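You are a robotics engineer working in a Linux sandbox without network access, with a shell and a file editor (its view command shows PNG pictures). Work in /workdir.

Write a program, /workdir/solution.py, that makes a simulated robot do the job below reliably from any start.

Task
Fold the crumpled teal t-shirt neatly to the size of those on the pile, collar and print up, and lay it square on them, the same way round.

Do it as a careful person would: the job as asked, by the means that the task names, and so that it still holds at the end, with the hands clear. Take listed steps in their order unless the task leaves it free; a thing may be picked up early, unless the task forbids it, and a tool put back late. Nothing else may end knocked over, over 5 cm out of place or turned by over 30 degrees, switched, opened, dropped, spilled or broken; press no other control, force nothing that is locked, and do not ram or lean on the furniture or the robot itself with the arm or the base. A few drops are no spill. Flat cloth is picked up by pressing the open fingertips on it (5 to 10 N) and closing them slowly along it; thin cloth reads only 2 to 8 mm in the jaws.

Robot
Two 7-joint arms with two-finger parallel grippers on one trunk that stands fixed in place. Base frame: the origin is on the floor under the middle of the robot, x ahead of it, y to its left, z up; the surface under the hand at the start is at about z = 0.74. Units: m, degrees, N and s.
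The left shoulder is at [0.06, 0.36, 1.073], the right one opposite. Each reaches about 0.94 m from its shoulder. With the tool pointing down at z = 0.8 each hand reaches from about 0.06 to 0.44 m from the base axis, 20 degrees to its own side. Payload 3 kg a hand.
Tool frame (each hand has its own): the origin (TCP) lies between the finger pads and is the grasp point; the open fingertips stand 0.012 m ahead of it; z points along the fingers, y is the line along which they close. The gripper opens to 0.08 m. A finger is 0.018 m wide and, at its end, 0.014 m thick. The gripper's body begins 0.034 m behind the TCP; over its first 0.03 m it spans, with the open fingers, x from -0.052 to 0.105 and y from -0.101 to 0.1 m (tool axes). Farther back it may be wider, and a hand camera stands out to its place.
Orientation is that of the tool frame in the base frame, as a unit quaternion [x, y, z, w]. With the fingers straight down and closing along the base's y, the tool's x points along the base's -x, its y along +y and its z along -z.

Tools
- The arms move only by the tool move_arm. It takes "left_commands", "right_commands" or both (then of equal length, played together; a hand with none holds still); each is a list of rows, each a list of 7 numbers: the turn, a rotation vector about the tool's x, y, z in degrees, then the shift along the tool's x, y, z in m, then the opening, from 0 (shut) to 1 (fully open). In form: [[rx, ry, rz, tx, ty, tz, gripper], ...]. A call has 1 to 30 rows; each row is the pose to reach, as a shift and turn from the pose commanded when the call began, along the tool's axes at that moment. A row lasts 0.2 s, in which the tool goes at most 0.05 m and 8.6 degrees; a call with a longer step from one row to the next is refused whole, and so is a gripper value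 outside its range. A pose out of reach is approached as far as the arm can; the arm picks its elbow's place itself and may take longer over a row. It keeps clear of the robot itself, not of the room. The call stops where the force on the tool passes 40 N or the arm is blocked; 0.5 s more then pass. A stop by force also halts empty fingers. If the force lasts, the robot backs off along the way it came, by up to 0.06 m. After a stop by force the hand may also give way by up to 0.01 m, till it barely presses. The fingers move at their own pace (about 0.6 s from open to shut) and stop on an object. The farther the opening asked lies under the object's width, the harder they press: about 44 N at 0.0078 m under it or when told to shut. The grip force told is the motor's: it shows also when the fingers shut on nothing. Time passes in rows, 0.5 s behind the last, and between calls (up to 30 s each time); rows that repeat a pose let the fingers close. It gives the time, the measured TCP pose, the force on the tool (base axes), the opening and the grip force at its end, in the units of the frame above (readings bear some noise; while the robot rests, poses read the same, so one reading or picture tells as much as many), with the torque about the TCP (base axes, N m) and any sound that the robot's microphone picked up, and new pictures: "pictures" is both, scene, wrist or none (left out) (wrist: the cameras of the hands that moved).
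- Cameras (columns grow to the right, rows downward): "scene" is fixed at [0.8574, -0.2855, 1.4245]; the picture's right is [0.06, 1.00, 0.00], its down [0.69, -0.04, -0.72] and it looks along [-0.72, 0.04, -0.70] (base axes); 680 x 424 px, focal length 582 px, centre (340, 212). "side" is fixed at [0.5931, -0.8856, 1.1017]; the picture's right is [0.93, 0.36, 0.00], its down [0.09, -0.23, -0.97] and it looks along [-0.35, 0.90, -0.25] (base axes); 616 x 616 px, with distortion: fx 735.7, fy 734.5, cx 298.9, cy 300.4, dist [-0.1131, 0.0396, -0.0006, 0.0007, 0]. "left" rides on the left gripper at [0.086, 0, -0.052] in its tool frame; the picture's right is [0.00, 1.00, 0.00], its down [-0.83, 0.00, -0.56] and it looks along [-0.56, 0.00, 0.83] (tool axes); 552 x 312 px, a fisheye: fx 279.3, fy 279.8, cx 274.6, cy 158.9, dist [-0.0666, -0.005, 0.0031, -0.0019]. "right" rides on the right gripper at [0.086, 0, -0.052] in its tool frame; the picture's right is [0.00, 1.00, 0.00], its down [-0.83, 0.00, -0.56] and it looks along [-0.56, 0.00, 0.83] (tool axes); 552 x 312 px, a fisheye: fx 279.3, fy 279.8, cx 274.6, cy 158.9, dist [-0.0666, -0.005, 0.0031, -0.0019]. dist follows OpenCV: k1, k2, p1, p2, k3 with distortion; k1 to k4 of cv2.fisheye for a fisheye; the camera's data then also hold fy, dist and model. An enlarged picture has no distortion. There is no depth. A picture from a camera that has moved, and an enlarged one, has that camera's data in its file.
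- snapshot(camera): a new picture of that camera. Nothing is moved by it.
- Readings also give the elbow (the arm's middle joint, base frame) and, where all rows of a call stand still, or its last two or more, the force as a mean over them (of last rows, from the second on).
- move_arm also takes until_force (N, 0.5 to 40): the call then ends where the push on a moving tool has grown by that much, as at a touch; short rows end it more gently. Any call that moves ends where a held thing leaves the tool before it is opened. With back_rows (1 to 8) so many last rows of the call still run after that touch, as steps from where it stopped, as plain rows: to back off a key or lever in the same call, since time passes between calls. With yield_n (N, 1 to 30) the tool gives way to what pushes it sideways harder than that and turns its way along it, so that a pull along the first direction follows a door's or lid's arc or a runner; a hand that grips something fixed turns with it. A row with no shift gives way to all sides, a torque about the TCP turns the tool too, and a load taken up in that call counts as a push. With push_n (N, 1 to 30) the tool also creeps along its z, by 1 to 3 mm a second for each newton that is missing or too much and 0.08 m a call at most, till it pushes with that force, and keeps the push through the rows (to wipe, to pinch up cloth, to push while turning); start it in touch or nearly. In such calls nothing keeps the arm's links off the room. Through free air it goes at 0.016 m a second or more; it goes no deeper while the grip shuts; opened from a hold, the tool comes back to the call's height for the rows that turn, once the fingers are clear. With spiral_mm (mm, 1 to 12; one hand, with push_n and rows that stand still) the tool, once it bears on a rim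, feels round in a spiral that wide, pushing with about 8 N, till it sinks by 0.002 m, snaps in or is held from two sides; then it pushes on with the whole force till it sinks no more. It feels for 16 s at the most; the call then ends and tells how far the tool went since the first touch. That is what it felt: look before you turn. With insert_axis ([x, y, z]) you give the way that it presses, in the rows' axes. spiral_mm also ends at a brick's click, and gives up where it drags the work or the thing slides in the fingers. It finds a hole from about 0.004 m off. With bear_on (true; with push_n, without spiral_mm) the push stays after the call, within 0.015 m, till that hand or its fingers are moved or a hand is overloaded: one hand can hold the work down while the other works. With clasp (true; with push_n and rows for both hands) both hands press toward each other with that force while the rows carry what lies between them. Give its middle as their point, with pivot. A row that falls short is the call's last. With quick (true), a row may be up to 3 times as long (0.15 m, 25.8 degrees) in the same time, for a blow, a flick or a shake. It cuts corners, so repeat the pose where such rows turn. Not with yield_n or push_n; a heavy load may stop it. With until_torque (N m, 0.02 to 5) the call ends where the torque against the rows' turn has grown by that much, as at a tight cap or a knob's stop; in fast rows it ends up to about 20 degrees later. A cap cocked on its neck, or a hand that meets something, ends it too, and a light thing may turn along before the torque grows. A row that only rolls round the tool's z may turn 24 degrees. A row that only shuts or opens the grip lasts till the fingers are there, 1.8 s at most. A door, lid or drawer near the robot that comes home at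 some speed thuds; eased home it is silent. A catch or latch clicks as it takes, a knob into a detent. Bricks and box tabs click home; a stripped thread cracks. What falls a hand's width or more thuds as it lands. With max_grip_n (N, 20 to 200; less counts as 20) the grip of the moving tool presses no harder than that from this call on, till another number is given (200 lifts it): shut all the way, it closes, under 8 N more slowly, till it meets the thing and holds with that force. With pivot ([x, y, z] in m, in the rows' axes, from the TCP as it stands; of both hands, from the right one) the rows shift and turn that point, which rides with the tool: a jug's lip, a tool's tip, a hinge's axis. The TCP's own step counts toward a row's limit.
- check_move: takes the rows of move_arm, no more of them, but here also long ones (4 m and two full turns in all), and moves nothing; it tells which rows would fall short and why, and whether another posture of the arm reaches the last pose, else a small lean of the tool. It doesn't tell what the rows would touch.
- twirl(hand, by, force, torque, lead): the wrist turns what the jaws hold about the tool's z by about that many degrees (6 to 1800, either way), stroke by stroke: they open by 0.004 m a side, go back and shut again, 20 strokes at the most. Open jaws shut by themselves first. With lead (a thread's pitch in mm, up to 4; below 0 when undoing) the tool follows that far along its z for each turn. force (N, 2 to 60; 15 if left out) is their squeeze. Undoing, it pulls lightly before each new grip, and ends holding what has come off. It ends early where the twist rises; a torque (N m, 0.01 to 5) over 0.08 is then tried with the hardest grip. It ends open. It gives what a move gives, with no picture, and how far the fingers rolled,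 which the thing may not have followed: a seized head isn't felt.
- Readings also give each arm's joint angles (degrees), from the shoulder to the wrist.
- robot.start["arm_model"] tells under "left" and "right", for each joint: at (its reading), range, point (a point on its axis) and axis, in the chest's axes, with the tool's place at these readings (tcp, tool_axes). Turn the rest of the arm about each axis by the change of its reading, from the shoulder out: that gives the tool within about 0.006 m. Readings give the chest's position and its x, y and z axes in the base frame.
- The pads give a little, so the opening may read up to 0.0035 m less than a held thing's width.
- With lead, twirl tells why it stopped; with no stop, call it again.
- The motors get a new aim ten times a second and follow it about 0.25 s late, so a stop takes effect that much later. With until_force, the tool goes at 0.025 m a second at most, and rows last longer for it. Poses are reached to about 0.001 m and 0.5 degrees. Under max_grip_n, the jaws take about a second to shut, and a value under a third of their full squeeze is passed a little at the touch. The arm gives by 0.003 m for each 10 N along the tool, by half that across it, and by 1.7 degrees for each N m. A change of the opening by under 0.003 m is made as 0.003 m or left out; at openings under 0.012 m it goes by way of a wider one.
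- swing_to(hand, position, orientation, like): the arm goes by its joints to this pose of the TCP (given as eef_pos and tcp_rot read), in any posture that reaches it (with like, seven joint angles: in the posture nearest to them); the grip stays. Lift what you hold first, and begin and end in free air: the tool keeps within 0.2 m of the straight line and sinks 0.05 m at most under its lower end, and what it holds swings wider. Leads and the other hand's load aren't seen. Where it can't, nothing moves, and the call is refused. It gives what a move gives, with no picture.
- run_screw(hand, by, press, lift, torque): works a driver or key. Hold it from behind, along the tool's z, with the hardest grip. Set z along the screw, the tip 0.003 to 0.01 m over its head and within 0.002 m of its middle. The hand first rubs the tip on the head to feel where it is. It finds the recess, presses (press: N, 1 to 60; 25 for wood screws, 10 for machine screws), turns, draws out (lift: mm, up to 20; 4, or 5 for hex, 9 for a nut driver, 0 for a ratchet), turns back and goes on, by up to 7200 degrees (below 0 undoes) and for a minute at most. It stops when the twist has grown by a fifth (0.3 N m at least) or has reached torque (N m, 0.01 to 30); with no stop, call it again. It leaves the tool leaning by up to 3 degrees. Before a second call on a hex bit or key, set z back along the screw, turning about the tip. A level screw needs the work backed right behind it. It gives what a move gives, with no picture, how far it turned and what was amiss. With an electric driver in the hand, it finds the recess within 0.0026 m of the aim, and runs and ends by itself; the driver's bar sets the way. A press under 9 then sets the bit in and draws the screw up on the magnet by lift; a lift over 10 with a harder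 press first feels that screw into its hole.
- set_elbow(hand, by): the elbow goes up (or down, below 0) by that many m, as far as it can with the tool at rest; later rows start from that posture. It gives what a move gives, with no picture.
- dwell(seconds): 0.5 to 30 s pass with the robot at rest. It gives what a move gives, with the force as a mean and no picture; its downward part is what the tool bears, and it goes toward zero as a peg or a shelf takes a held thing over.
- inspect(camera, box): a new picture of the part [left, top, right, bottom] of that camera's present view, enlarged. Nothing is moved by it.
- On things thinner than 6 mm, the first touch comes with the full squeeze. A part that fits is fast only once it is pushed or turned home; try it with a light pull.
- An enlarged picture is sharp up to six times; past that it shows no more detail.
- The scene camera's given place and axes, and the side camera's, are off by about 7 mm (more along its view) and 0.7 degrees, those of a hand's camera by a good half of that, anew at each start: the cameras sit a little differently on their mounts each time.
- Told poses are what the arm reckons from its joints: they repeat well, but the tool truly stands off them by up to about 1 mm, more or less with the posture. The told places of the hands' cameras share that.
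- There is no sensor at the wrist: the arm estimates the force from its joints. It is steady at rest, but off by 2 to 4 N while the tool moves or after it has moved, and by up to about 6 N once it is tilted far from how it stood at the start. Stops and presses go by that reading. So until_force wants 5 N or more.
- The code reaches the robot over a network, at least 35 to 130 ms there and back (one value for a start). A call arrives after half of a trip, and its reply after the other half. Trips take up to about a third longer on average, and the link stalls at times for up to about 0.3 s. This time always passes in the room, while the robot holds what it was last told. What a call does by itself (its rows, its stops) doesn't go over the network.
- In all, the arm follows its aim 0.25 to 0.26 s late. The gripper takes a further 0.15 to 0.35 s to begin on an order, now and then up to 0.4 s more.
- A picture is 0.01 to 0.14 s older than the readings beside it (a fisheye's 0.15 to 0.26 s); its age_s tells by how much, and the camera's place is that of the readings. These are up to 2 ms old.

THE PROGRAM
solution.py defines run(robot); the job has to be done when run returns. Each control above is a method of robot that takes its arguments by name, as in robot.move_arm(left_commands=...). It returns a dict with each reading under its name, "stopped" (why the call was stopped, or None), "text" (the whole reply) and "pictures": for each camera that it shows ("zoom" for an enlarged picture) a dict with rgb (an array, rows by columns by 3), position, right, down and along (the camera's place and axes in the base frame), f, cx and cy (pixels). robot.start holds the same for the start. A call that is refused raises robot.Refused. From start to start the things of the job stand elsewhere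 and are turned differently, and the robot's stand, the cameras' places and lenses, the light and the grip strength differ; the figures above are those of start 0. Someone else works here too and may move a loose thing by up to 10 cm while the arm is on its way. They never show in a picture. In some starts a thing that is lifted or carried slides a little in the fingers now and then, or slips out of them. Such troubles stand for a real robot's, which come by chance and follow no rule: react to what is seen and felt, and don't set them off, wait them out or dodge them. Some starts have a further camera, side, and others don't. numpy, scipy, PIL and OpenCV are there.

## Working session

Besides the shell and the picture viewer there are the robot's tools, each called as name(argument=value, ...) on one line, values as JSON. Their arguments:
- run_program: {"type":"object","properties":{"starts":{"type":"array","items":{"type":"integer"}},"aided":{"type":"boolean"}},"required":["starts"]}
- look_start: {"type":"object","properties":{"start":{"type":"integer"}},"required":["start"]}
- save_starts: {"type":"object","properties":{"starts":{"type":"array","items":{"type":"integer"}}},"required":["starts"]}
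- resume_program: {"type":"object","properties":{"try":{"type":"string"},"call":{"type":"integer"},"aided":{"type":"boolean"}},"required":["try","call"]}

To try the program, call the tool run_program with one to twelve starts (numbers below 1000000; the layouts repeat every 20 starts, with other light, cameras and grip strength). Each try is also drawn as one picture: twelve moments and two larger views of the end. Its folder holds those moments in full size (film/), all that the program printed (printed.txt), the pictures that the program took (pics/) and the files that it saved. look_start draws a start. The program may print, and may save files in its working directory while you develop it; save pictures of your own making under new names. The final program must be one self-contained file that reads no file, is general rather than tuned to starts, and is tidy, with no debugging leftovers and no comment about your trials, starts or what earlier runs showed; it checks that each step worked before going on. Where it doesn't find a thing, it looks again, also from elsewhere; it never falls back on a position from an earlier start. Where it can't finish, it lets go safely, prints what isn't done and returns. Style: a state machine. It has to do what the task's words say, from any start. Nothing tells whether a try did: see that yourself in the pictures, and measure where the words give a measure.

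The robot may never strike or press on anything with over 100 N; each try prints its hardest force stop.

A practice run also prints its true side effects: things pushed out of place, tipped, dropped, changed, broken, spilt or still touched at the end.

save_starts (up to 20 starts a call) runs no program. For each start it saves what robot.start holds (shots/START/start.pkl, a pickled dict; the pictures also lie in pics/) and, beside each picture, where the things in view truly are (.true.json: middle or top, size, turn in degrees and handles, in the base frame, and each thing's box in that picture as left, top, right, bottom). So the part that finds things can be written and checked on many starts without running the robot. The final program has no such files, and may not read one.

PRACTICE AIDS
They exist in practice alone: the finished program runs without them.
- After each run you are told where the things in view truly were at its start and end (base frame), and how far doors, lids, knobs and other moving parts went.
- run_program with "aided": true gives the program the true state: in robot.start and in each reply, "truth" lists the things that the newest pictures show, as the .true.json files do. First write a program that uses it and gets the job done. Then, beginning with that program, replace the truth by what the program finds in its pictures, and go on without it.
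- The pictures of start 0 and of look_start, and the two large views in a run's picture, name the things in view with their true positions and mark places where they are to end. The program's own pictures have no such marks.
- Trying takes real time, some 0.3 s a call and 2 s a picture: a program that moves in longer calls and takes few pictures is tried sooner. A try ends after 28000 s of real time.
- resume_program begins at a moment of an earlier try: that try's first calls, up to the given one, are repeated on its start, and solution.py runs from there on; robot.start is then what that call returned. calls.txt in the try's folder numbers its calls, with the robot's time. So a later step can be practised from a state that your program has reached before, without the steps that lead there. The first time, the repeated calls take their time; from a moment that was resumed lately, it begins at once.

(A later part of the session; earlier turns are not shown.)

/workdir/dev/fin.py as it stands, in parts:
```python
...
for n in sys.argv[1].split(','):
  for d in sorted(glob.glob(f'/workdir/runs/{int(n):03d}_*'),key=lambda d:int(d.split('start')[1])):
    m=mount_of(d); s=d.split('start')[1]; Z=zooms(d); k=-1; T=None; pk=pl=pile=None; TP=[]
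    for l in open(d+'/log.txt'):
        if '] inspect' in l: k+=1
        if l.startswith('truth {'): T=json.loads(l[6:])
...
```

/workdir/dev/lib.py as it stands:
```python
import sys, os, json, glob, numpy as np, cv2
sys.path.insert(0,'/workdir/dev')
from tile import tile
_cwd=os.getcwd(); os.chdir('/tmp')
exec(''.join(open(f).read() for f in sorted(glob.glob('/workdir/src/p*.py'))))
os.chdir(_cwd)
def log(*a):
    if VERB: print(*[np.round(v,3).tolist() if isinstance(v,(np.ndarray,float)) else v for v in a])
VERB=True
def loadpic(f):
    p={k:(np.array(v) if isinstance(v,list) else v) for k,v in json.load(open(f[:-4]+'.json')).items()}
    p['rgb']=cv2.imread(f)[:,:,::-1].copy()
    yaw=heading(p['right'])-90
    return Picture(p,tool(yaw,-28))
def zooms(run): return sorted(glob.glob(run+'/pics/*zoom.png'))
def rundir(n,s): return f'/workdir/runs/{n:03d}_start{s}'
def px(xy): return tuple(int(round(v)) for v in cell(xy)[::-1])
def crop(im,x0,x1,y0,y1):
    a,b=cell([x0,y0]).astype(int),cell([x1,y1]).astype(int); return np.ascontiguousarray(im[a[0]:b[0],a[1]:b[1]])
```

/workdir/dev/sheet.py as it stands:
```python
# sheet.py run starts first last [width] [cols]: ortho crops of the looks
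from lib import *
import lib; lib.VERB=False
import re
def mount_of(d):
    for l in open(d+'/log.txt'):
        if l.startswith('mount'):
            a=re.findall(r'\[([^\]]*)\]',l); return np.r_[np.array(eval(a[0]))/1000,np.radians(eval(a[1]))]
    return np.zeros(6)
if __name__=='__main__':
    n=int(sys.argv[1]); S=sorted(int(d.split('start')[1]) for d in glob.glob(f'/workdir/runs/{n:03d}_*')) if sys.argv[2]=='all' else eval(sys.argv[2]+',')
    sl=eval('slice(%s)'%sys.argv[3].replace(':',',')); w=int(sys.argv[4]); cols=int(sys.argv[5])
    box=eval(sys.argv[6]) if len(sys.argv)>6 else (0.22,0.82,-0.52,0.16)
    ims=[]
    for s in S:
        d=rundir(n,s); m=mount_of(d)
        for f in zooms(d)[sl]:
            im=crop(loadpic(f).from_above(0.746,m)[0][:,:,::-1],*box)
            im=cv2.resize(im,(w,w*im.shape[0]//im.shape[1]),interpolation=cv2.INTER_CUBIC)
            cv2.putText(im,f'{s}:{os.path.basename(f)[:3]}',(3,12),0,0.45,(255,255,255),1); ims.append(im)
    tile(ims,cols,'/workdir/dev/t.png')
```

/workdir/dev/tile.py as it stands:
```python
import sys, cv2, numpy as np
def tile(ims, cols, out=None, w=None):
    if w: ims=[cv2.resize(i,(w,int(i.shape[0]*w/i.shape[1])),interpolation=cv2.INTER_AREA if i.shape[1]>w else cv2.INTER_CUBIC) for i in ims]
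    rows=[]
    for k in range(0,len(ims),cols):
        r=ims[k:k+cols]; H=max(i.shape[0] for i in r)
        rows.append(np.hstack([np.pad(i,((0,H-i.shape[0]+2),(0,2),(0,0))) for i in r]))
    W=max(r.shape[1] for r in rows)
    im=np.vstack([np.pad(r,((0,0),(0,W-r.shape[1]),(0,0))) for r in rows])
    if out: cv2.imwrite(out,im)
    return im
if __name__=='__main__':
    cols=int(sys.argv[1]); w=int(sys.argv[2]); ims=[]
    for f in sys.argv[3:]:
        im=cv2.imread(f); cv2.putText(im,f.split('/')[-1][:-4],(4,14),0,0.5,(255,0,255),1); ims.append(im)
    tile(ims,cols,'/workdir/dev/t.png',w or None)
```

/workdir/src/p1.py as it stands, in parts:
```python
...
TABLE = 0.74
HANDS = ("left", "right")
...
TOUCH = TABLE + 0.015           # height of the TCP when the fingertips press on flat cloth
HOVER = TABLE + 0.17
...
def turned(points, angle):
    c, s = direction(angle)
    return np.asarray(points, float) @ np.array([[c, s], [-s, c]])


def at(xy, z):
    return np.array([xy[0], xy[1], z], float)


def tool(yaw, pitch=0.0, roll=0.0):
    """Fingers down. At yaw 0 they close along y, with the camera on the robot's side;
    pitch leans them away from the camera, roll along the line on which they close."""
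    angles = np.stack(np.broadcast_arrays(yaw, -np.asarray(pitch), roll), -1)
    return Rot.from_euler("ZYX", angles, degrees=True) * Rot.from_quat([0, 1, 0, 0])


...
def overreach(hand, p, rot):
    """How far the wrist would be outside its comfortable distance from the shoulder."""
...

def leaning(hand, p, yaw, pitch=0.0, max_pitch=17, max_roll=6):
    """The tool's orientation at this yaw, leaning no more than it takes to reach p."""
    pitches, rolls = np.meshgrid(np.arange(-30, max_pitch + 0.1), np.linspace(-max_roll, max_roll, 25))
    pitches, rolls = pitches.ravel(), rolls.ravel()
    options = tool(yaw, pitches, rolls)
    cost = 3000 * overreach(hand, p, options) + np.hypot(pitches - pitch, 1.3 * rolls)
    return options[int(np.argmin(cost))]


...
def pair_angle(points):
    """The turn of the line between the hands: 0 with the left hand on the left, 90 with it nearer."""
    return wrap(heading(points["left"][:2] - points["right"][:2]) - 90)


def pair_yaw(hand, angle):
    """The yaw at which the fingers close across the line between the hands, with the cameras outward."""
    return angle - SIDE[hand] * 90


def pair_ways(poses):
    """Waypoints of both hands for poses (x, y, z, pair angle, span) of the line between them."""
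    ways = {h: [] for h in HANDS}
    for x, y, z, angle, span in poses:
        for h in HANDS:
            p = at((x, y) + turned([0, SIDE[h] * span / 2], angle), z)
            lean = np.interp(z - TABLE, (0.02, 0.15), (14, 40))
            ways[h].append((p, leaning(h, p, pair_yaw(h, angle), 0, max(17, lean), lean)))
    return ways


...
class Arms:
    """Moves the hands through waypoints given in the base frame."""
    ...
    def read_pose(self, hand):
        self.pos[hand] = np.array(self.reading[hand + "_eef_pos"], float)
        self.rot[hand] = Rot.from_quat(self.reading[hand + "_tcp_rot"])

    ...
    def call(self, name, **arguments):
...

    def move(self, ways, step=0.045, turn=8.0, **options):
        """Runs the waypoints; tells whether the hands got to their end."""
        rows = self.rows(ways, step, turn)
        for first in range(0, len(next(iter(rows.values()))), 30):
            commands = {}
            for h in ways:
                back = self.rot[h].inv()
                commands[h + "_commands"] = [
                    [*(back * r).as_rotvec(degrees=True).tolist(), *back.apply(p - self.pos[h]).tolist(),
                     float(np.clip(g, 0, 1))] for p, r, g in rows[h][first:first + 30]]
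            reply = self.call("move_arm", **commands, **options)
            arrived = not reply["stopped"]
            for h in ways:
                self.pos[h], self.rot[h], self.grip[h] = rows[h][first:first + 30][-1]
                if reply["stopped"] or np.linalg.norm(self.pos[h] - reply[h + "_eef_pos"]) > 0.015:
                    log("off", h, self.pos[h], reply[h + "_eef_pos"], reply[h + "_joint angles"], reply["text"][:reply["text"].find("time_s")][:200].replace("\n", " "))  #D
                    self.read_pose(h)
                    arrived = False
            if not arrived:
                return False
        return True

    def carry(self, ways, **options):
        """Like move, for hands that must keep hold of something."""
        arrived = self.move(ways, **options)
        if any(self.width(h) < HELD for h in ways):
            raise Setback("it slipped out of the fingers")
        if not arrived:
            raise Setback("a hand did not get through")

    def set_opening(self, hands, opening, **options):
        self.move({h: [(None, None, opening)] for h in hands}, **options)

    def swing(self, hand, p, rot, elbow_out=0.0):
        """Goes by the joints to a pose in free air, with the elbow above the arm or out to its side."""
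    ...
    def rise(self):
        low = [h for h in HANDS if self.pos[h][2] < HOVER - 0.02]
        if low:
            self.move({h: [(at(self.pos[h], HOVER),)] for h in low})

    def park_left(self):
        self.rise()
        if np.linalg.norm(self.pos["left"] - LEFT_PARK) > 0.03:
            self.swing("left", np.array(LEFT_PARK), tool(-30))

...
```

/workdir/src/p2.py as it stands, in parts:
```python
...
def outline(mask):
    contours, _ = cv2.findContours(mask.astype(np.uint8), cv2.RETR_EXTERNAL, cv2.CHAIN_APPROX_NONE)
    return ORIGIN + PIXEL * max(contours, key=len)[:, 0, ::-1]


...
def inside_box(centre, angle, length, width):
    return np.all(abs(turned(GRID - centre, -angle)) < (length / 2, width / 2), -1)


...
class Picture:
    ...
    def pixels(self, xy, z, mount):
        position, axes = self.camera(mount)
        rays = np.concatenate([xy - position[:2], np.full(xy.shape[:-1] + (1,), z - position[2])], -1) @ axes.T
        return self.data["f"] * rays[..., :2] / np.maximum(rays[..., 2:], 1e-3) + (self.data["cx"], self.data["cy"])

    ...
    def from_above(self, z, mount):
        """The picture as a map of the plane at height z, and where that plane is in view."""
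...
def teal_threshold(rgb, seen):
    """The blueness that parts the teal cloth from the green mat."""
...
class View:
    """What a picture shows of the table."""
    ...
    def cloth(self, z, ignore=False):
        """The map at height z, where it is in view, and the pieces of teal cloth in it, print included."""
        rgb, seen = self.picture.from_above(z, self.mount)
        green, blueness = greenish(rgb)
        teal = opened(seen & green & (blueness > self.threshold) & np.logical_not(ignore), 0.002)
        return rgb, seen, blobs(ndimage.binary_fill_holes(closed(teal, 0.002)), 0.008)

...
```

View /workdir/dev/t.png

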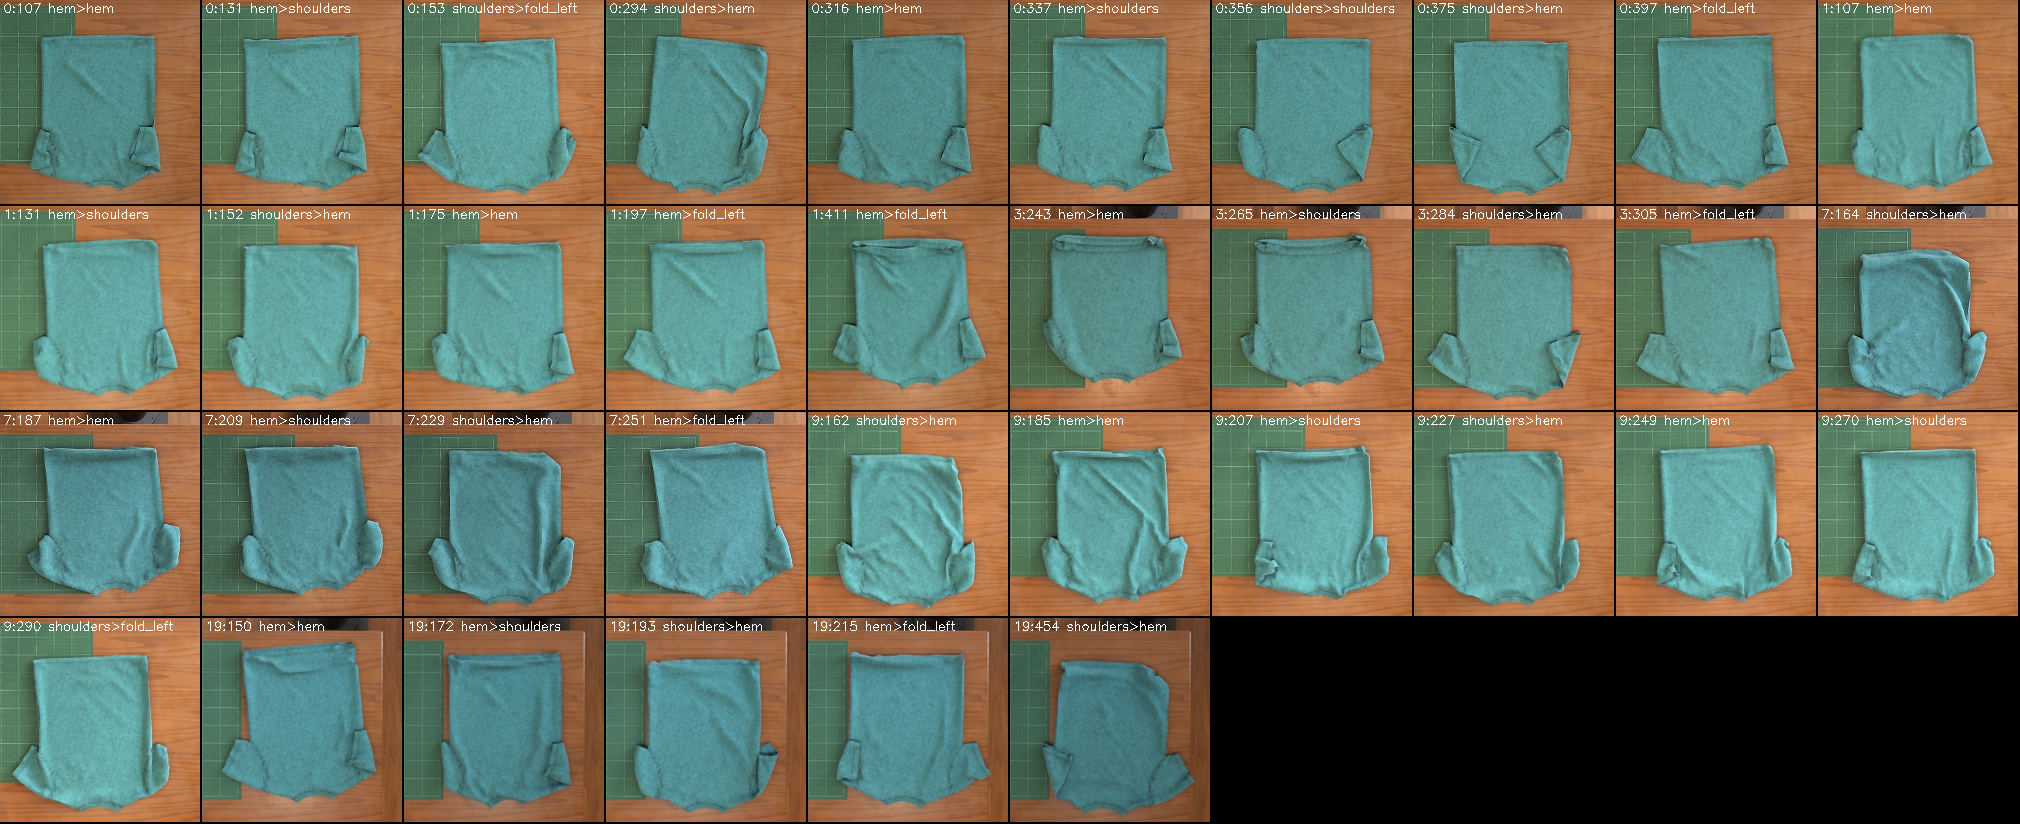

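```bash
cd /workdir/dev; cat > folds.py <<'EOF'
# folds.py runs(comma) [w] [cols]: strip and packet per try
from lib import *
import lib; lib.VERB=False
from sheet import mount_of
import re
w=int(sys.argv[2]) if len(sys.argv)>2 else 200; cols=int(sys.argv[3]) if len(sys.argv)>3 else 5
ims=[]
def ortho(f,m,c,a,z,txt,L=0.125):
    P=loadpic(f); s=np.linspace(-0.125,0.125,w); t=np.linspace(-L,L,int(w*L/0.125)); g=c+turned(np.stack(np.meshgrid(s,t,indexing='ij'),-1)[...,::-1]*(1,-1),a)
    uv=P.pixels(g,z,m).astype(np.float32); im=cv2.remap(P.data['rgb'][:,:,::-1],uv[...,0],uv[...,1],cv2.INTER_CUBIC).copy()
    cv2.putText(im,txt,(3,12),0,0.42,(255,255,255),1); return im
for n in sys.argv[1].split(','):
  for d in sorted(glob.glob(f'/workdir/runs/{int(n):03d}_*'),key=lambda d:int(d.split('start')[1])):
    m=mount_of(d); s=d.split('start')[1]; Z=zooms(d); k=-1; T=None; out=''
    for l in open(d+'/log.txt'):
        if '] inspect' in l: k+=1
        if l.startswith('truth {'): T=json.loads(l[6:])
        if l.startswith('ready'): span=l.split()[-1]
        if l.startswith('strip '):
            g=re.match(r'strip (\[.*?\]) (\S+) (\S+) (\S+)',l); c=np.array(eval(g[1])); a=float(g[2]); sa=a; sc=c
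            out=f"{n}/{s} a{a:.0f} {g[3]}x{g[4]}"
            P=loadpic(Z[k]); e=turned(outline(View(P,m,teal_threshold(*P.from_above(TABLE,m))).cloth(0.75,inside_box((0.5,-0.85),0,0.6,0.6))[2][0])-c,-a)
            E=np.array([[1000*f(e[abs(e[:,0]-v)<0.004,1]) for f in (np.max,np.min)] for v in (-0.18,-0.09,0,0.09,0.15)])
            out+=f' mid{E.mean(1).round().astype(int).tolist()} w{(E[:,0]-E[:,1]).round().astype(int).tolist()}'.replace(', ',',')+(f" neck{1000*turned(np.array(T['neck'][:2])-c,-a)[1]:.0f}" if T else '')
            im=ortho(Z[k],m,c,a,0.75,f'{n}/{s} strip',0.235)
        if l.startswith('packet ') and out:
            g=re.search(r'c(\[.*?\]) a(\S+) (.*)',l); c=np.array(eval(g[1])); a=float(g[2])
            f=lambda p:(1000*turned(np.array(p)[...,:2]-sc,-sa)[...,1]).round().astype(int).tolist()
            print(out,'|',re.sub(r' w\d+','',g[3]),f"top{T and T['top_z']}",f"neck{f(T['neck'])} hem{np.mean(f(T['own_corners'][:2]))} c{f(c)}" if T else ''); out=''
            ims.append(np.hstack([im,ortho(Z[k],m,c,a+180,0.765,'packet')]))
tile(ims,cols,'/workdir/dev/t.png')
EOF
python3 folds.py 39 200 3
```

```text
39/0 a2 0.43x0.184 mid[-1,1,1,1,0] w[172,176,178,180,180] neck-2 | 0.222x0.202 fill0.86 print[-0.028, 0.003] h0.765,0.779 top0.787 neck-4 hem20.5 c-1
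39/0 a2 0.433x0.181 mid[-2,0,0,0,-3] w[176,176,178,176,174] neck-6 | 0.218x0.177 fill0.92 print[-0.026, 0.007] h0.769,0.779 top0.78 neck-11 hem-0.5 c-1
39/1 a1 0.432x0.184 mid[-1,1,0,-1,-4] w[182,180,180,176,176] neck-10 | 0.222x0.185 fill0.90 print[-0.025, 0.014] h0.769,0.777 top0.78 neck-17 hem15.5 c10
39/1 a2 0.411x0.189 mid[2,-1,0,1,-1] w[178,186,184,186,186] neck-4 | 0.216x0.189 fill0.91 print[-0.03, 0.008] h0.765,0.779 top0.783 neck-7 hem23.5 c7
39/2 a-0 0.432x0.185 mid[0,0,-1,1,-1] w[184,184,180,178,178] neck2 | 0.222x0.180 fill0.92 print[-0.03, 0.003] h0.769,0.779 top0.782 neck-5 hem10.0 c4
39/3 a3 0.439x0.189 mid[-1,-1,-1,-1,-3] w[184,186,186,178,172] neck-3 | 0.218x0.184 fill0.91 print[-0.03, 0.002] h0.769,0.779 top0.78 neck-2 hem3.5 c-3
39/4 a0 0.434x0.194 mid[-1,0,-1,-2,-4] w[188,190,184,178,178] neck-5 | 0.232x0.188 fill0.91 print[-0.021, 0.007] h0.765,0.777 top0.782 neck-2 hem7.5 c4
39/5 a-3 0.426x0.185 mid[0,-1,2,1,2] w[184,181,177,177,176] neck4 | 0.213x0.186 fill0.90 print[-0.033, 0.003] h0.769,0.783 top0.786 neck3 hem12.0 c5
39/6 a-2 0.42x0.187 mid[2,3,1,0,0] w[172,178,182,180,184] neck5 | 0.208x0.180 fill0.92 print[-0.025, 0.002] h0.771,0.785 top0.784 neck8 hem0.0 c0
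39/7 a6 0.435x0.181 mid[0,1,-1,-1,-3] w[180,178,178,177,176] neck5 | 0.216x0.188 fill0.92 print[-0.028, -0.002] h0.769,0.775 top0.777 neck0 hem15.5 c4
39/9 a3 0.438x0.183 mid[-1,1,0,0,1] w[179,180,181,175,175] neck2 | 0.220x0.178 fill0.91 print[-0.027, 0.006] h0.767,0.783 top0.784 neck4 hem20.0 c8
39/15 a1 0.43x0.189 mid[0,-1,-1,0,0] w[182,188,186,186,184] neck-5 | 0.223x0.196 fill0.90 print[-0.031, 0.004] h0.763,0.771 top0.778 neck-5 hem23.0 c-1
39/19 a-2 0.438x0.191 mid[2,-1,-1,1,2] w[178,182,186,186,184] neck-2 | 0.221x0.198 fill0.88 print[-0.029, -0.0] h0.765,0.773 top0.778 neck-9 hem12.0 c-4
```

View /workdir/dev/t.png

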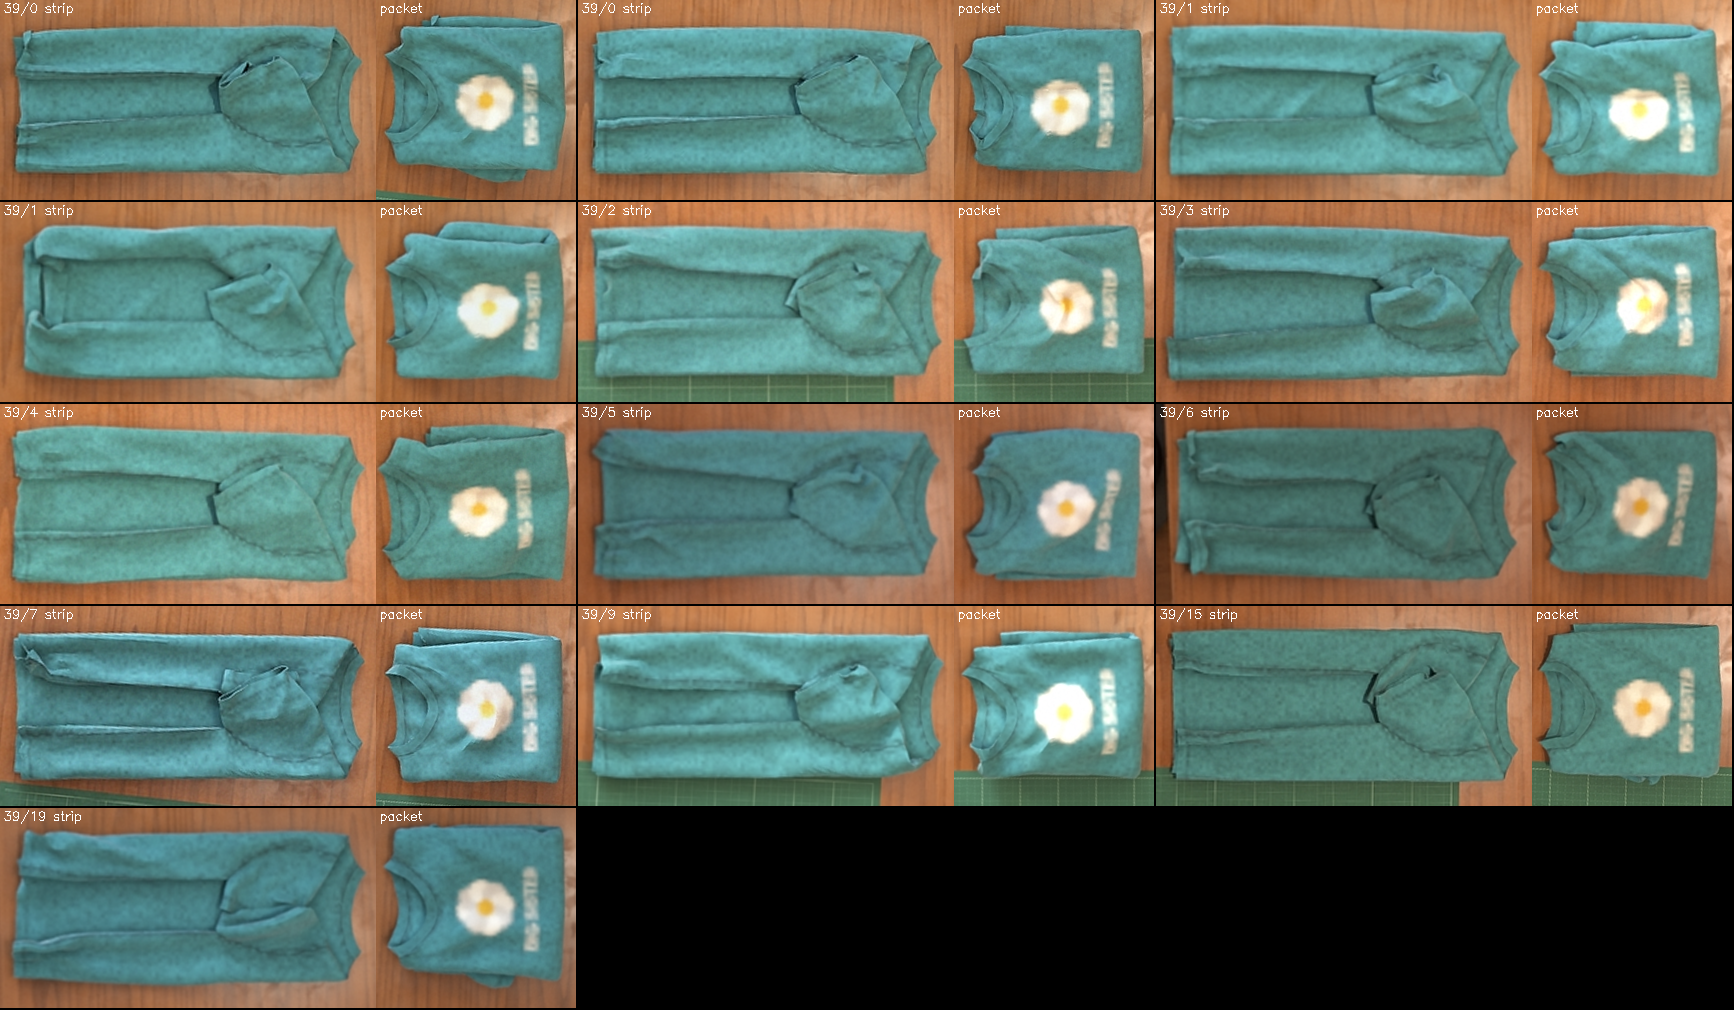

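```bash
cd /workdir; cp -r src dev/src_039; python3 - <<'EOF'
import re
p='/workdir/src/p1.py'; s=open(p).read()
a=s.index('    def move(self, ways'); b=s.index('    def carry(self')
s=s[:a]+'''    def move(self, ways, step=0.045, turn=8.0, **options):
        """Runs the waypoints; tells whether the hands got to their end.
        A call ends at a row that the arms only come near to; a few such rows are passed over."""
        shortfalls = 0
        while True:
            rows = self.rows(ways, step, turn)
            commands, gaps = {}, []
            for h in ways:
                back = self.rot[h].inv()
                commands[h + "_commands"] = [
                    [*(back * r).as_rotvec(degrees=True).tolist(), *back.apply(p - self.pos[h]).tolist(),
                     float(np.clip(g, 0, 1))] for p, r, g in rows[h][:30]]
            reply = self.call("move_arm", **commands, **options)
            for h in ways:
                self.read_pose(h)
                gaps.append([np.linalg.norm(p - self.pos[h]) + 0.1 * (r.inv() * self.rot[h]).magnitude()
                             for p, r, _ in rows[h][:30]])
            gaps = np.max(gaps, 0)
            arrived = gaps[-1] < 0.016 and not reply["stopped"]
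            last = len(gaps) - 1 if arrived else int(np.argmin(gaps))
            for h in ways:
                self.grip[h] = rows[h][last][2]
                if arrived:
                    self.pos[h], self.rot[h] = rows[h][last][:2]
                else: log("off", h, last, len(gaps), gaps[last], self.pos[h], reply[h + "_joint angles"], " ".join(l for l in reply["text"].split("\\n") if not l.startswith(("left_", "right_", "time_s", "chest")))[:300])  #D
            ways = {h: rows[h][last + 1:] for h in ways}
            shortfalls += not arrived
            if not any(ways.values()) or reply["stopped"] or gaps[last] > 0.04 or shortfalls > 6:
                return arrived

'''+s[b:]
s=s.replace('''def leaning(hand, p, yaw, pitch=0.0, max_pitch=17, max_roll=6):
    """The tool's orientation at this yaw, leaning no more than it takes to reach p."""''','''def leaning(hand, p, yaw, pitch=0.0, roll=0.0, max_pitch=17, max_roll=6):
    """The tool's orientation at this yaw, as near to this pitch and roll as lets it reach p."""''')
s=s.replace("np.hypot(pitches - pitch, 1.3 * rolls)","np.hypot(pitches - pitch, 1.3 * (rolls - roll))")
s=s.replace("leaning(h, p, pair_yaw(h, angle), 0, max(17, lean), lean)","leaning(h, p, pair_yaw(h, angle), max_pitch=max(17, lean), max_roll=lean)")
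s=s.replace('''        low = [h for h in HANDS if self.pos[h][2] < HOVER - 0.02]
        if low:
            self.move({h: [(at(self.pos[h], HOVER),)] for h in low})''','''        """Lifts the hands off their work, the left one outward from under the right arm."""
        aside = {"left": (0, 0.08), "right": (0, 0)}
        low = [h for h in HANDS if self.pos[h][2] < HOVER - 0.02]
        if low:
            self.move({h: [(at(self.pos[h][:2] + aside[h], HOVER),)] for h in low})''')
open(p,'w').write(s)
EOF
cd dev; cat > /tmp/test1.py <<'EOF'
def run(robot):
    A=Arms(robot)
    def parkr(): A.swing("right", np.array([0.43,-0.185,1.28]), tool(180,-28))
    def J(h): return np.round(A.reading[h+"_joint angles"]).astype(int).tolist()
    def chk(ways,step=0.045):
        rows=A.rows(ways,step,8); c={}
        for h in ways:
            back=A.rot[h].inv()
            c[h+"_commands"]=[[*(back*r).as_rotvec(degrees=True).tolist(),*back.apply(p-A.pos[h]).tolist(),0.5] for p,r,g in rows[h][:30]]
        return robot.check_move(**c)["text"][:260].replace("\n"," ")
    def trial(name,picks,order,eo):
        try:
            A.park_left(); parkr()
            for h in order: A.swing(h, at(picks[h][0],HOVER), picks[h][1], eo.get(h,0))
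            log("T",name,order[0],eo,"OK",J("left"),J("right"),chk({h:[(at(picks[h][0],TOUCH),)] for h in HANDS}))
        except Setback as s: log("T",name,order[0],eo,"REFUSED at",h)
    for l,r in (((0.401,-0.058),(0.668,0.039)),((0.41,-0.085),(0.65,0.03))):
        for order,eo,pl in ((("right","left"),{"right":45},0),(("right","left"),{"right":60},0),(("right","left"),{"right":80},0),(("left","right"),{"right":45},0),(("right","left"),{"right":45},12),(("right","left"),{"right":45,"left":-30},0),(("right","left"),{"right":45,"left":30},0)):
            picks={"left":(l,leaning("left",at(l,TOUCH),3,pl)),"right":(r,leaning("right",at(r,TOUCH),183,pl))}
            trial(f"fold{l}p{pl}",picks,order,eo)
    for l,r in (((0.651,0.009),(0.397,0.017)),((0.66,-0.01),(0.41,0.03))):
        pts={"left":np.array(l),"right":np.array(r)}; a=pair_angle(pts)
        for order,eo,pl in ((("right","left"),{},0),(("right","left"),{"left":45},0),(("left","right"),{"left":45},0),(("left","right"),{"left":70},0),(("right","left"),{},12),(("right","left"),{"left":45},12)):
            picks={h:(pts[h],leaning(h,at(pts[h],TOUCH),pair_yaw(h,a),pl)) for h in HANDS}
            trial(f"cross{l}p{pl}",picks,order,eo)
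EOF
python3 mk.py; cat /tmp/test1.py >> ../solution.py; python3 - <<'EOF'
from lib import *
for p,a,r in (((0.7186,-0.0417,0.778),40,18),((0.5044,-0.9554,0.857),-86,20),((0.594,-0.894,0.887),-90,20),((0.547,-0.886,0.83),-90,20)):
    q=leaning('right',np.array(p),a+90,0,r,max_roll=20)
    print(overreach('right',p,tool(a+90,0,r)), (q*Rot.from_quat([0,1,0,0]).inv()).as_euler('ZYX',degrees=True).round())
EOF
```

```text
0.028343579049824652 [130.   0.  10.]
0.034401698979301565 [ 4. -7. 13.]
0.03740907652055703 [ 0. -8. 13.]
0.0009233584088009783 [ 0. -1. 20.]
```

run_program(starts=[8], aided=true)

```text
start 8: the program crashed; ended at 114 s after 48 calls; force stops 1, the hardest at 40 N; side effects: none; picture: runs/040_start8/film.png
truly, at the start (base frame, m): teal t-shirt middle [0.453, -0.291, 0.772], its own corners (two of the hem, then the upper outer ends) [[0.374, -0.295, 0.741], [0.446, -0.286, 0.741], [0.503, -0.389, 0.741], [0.398, -0.214, 0.741]], the middle of its top edge [0.537, -0.313, 0.745], 20% lying open; folded t-shirt middle [0.477, -0.704, 0.777], turned -58.0 degrees; folded t-shirt middle [0.483, -0.699, 0.756], turned -61.0 degrees; pile board middle [0.479, -0.698, 0.743], turned -60.0 degrees; washing tub middle [0.613, 0.027, 0.775], turned -6.0 degrees
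truly, at the end (base frame, m): teal t-shirt middle [0.453, -0.291, 0.772], its own corners (two of the hem, then the upper outer ends) [[0.374, -0.295, 0.741], [0.446, -0.286, 0.741], [0.503, -0.389, 0.741], [0.398, -0.214, 0.741]], the middle of its top edge [0.537, -0.313, 0.745], 20% lying open; washing tub middle [0.613, 0.027, 0.775], turned -6.0 degrees
Traceback (most recent call last):
  File "solution.py", line 1221, in trial
    A.park_left(); parkr()
    ~~~~~~~~~~~^^
  File "solution.py", line 258, in park_left
    self.swing("left", np.array(LEFT_PARK), tool(-30))
    ~~~~~~~~~~^^^^^^^^^^^^^^^^^^^^^^^^^^^^^^^^^^^^^^^^
  File "solution.py", line 246, in swing
    raise Setback("the arm did not get to its place")
<run_path>.Setback: the arm did not get to its place

During handling of the above exception, another exception occurred:

Traceback (most recent call last):
  File "solution.py", line 1228, in run
    trial(f"fold{l}p{pl}",picks,order,eo)
    ~~~~~^^^^^^^^^^^^^^^^^^^^^^^^^^^^^^^^
  File "solution.py", line 1224, in trial
    except Setback as s: log("T",name,order[0],eo,"REFUSED at",h)
                                                               ^
UnboundLocalError: cannot access local variable 'h' where it is not associated with a value
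```

```bash
cd /workdir/runs; grep "^T " 040_start8/log.txt | cut -c1-330
```

```text
T fold(0.401, -0.058)p0 right {'right': 45} REFUSED at left
T fold(0.401, -0.058)p0 right {'right': 60} OK [67, 13, -16, 129, 5, 39, 50] [5, 49, 40, 80, -33, 63, -133] every row is in reach
T fold(0.401, -0.058)p0 right {'right': 80} OK [68, 13, -18, 129, 6, 39, 50] [-11, 72, 76, 77, -69, 81, -121] every row is in reach
T fold(0.401, -0.058)p0 left {'right': 45} REFUSED at right
T fold(0.401, -0.058)p12 right {'right': 45} OK [24, 12, 28, 133, -29, 33, 78] [29, 50, 5, 65, 2, 75, -152] every row is in reach
T fold(0.401, -0.058)p0 right {'right': 45, 'left': -30} REFUSED at left
T fold(0.401, -0.058)p0 right {'right': 45, 'left': 30} REFUSED at left
T fold(0.41, -0.085)p0 right {'right': 45} REFUSED at left
T fold(0.41, -0.085)p0 right {'right': 60} REFUSED at left
T fold(0.41, -0.085)p0 right {'right': 80} OK [67, 16, -15, 124, 7, 41, 50] [-15, 71, 76, 83, -69, 80, -119] every row is in reach
T fold(0.41, -0.085)p0 left {'right': 45} REFUSED at right
T fold(0.41, -0.085)p12 right {'right': 45} REFUSED at left
```

```bash
cd /workdir/runs; tail -8 040_start8/log.txt | cut -c1-330; grep -h "swing_to.*stopped" 0[23]*/log.txt | head
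```

```text
   [38] swing_to 2s t=102.8  l:[0.41, -0.085, 0.91] F[1, 0, 1] w80.1
T fold(0.41, -0.085)p0 left {'right': 45} REFUSED at right
   [40] swing_to 2s t=105.9  l:[0.32, 0.42, 1.12] F[1, 0, 0] w80.1
   [41] swing_to 1s t=106.6  r:[0.43, -0.185, 1.28] F[0, -1, 2] w80.1
   [42] swing_to 2s t=109.8  r:[0.65, 0.03, 0.91] F[-2, -2, 2] w80.1
   [43] swing_to 2s t=112.8 stopped (right hand): the force on the tool passed its limit at 40 N (the readings are from after the stop); the commanded pose is now the measured one l:[0.452, 0.022, 0.959] F[0, -1, 2] w80.1
T fold(0.41, -0.085)p12 right {'right': 45} REFUSED at left
   [44] swing_to 1s t=113.5 stopped (left hand): the arm was blocked (arm near the other arm); the commanded pose is now the measured one l:[0.452, 0.024, 0.961] F[1, 1, 0] w80.1
```

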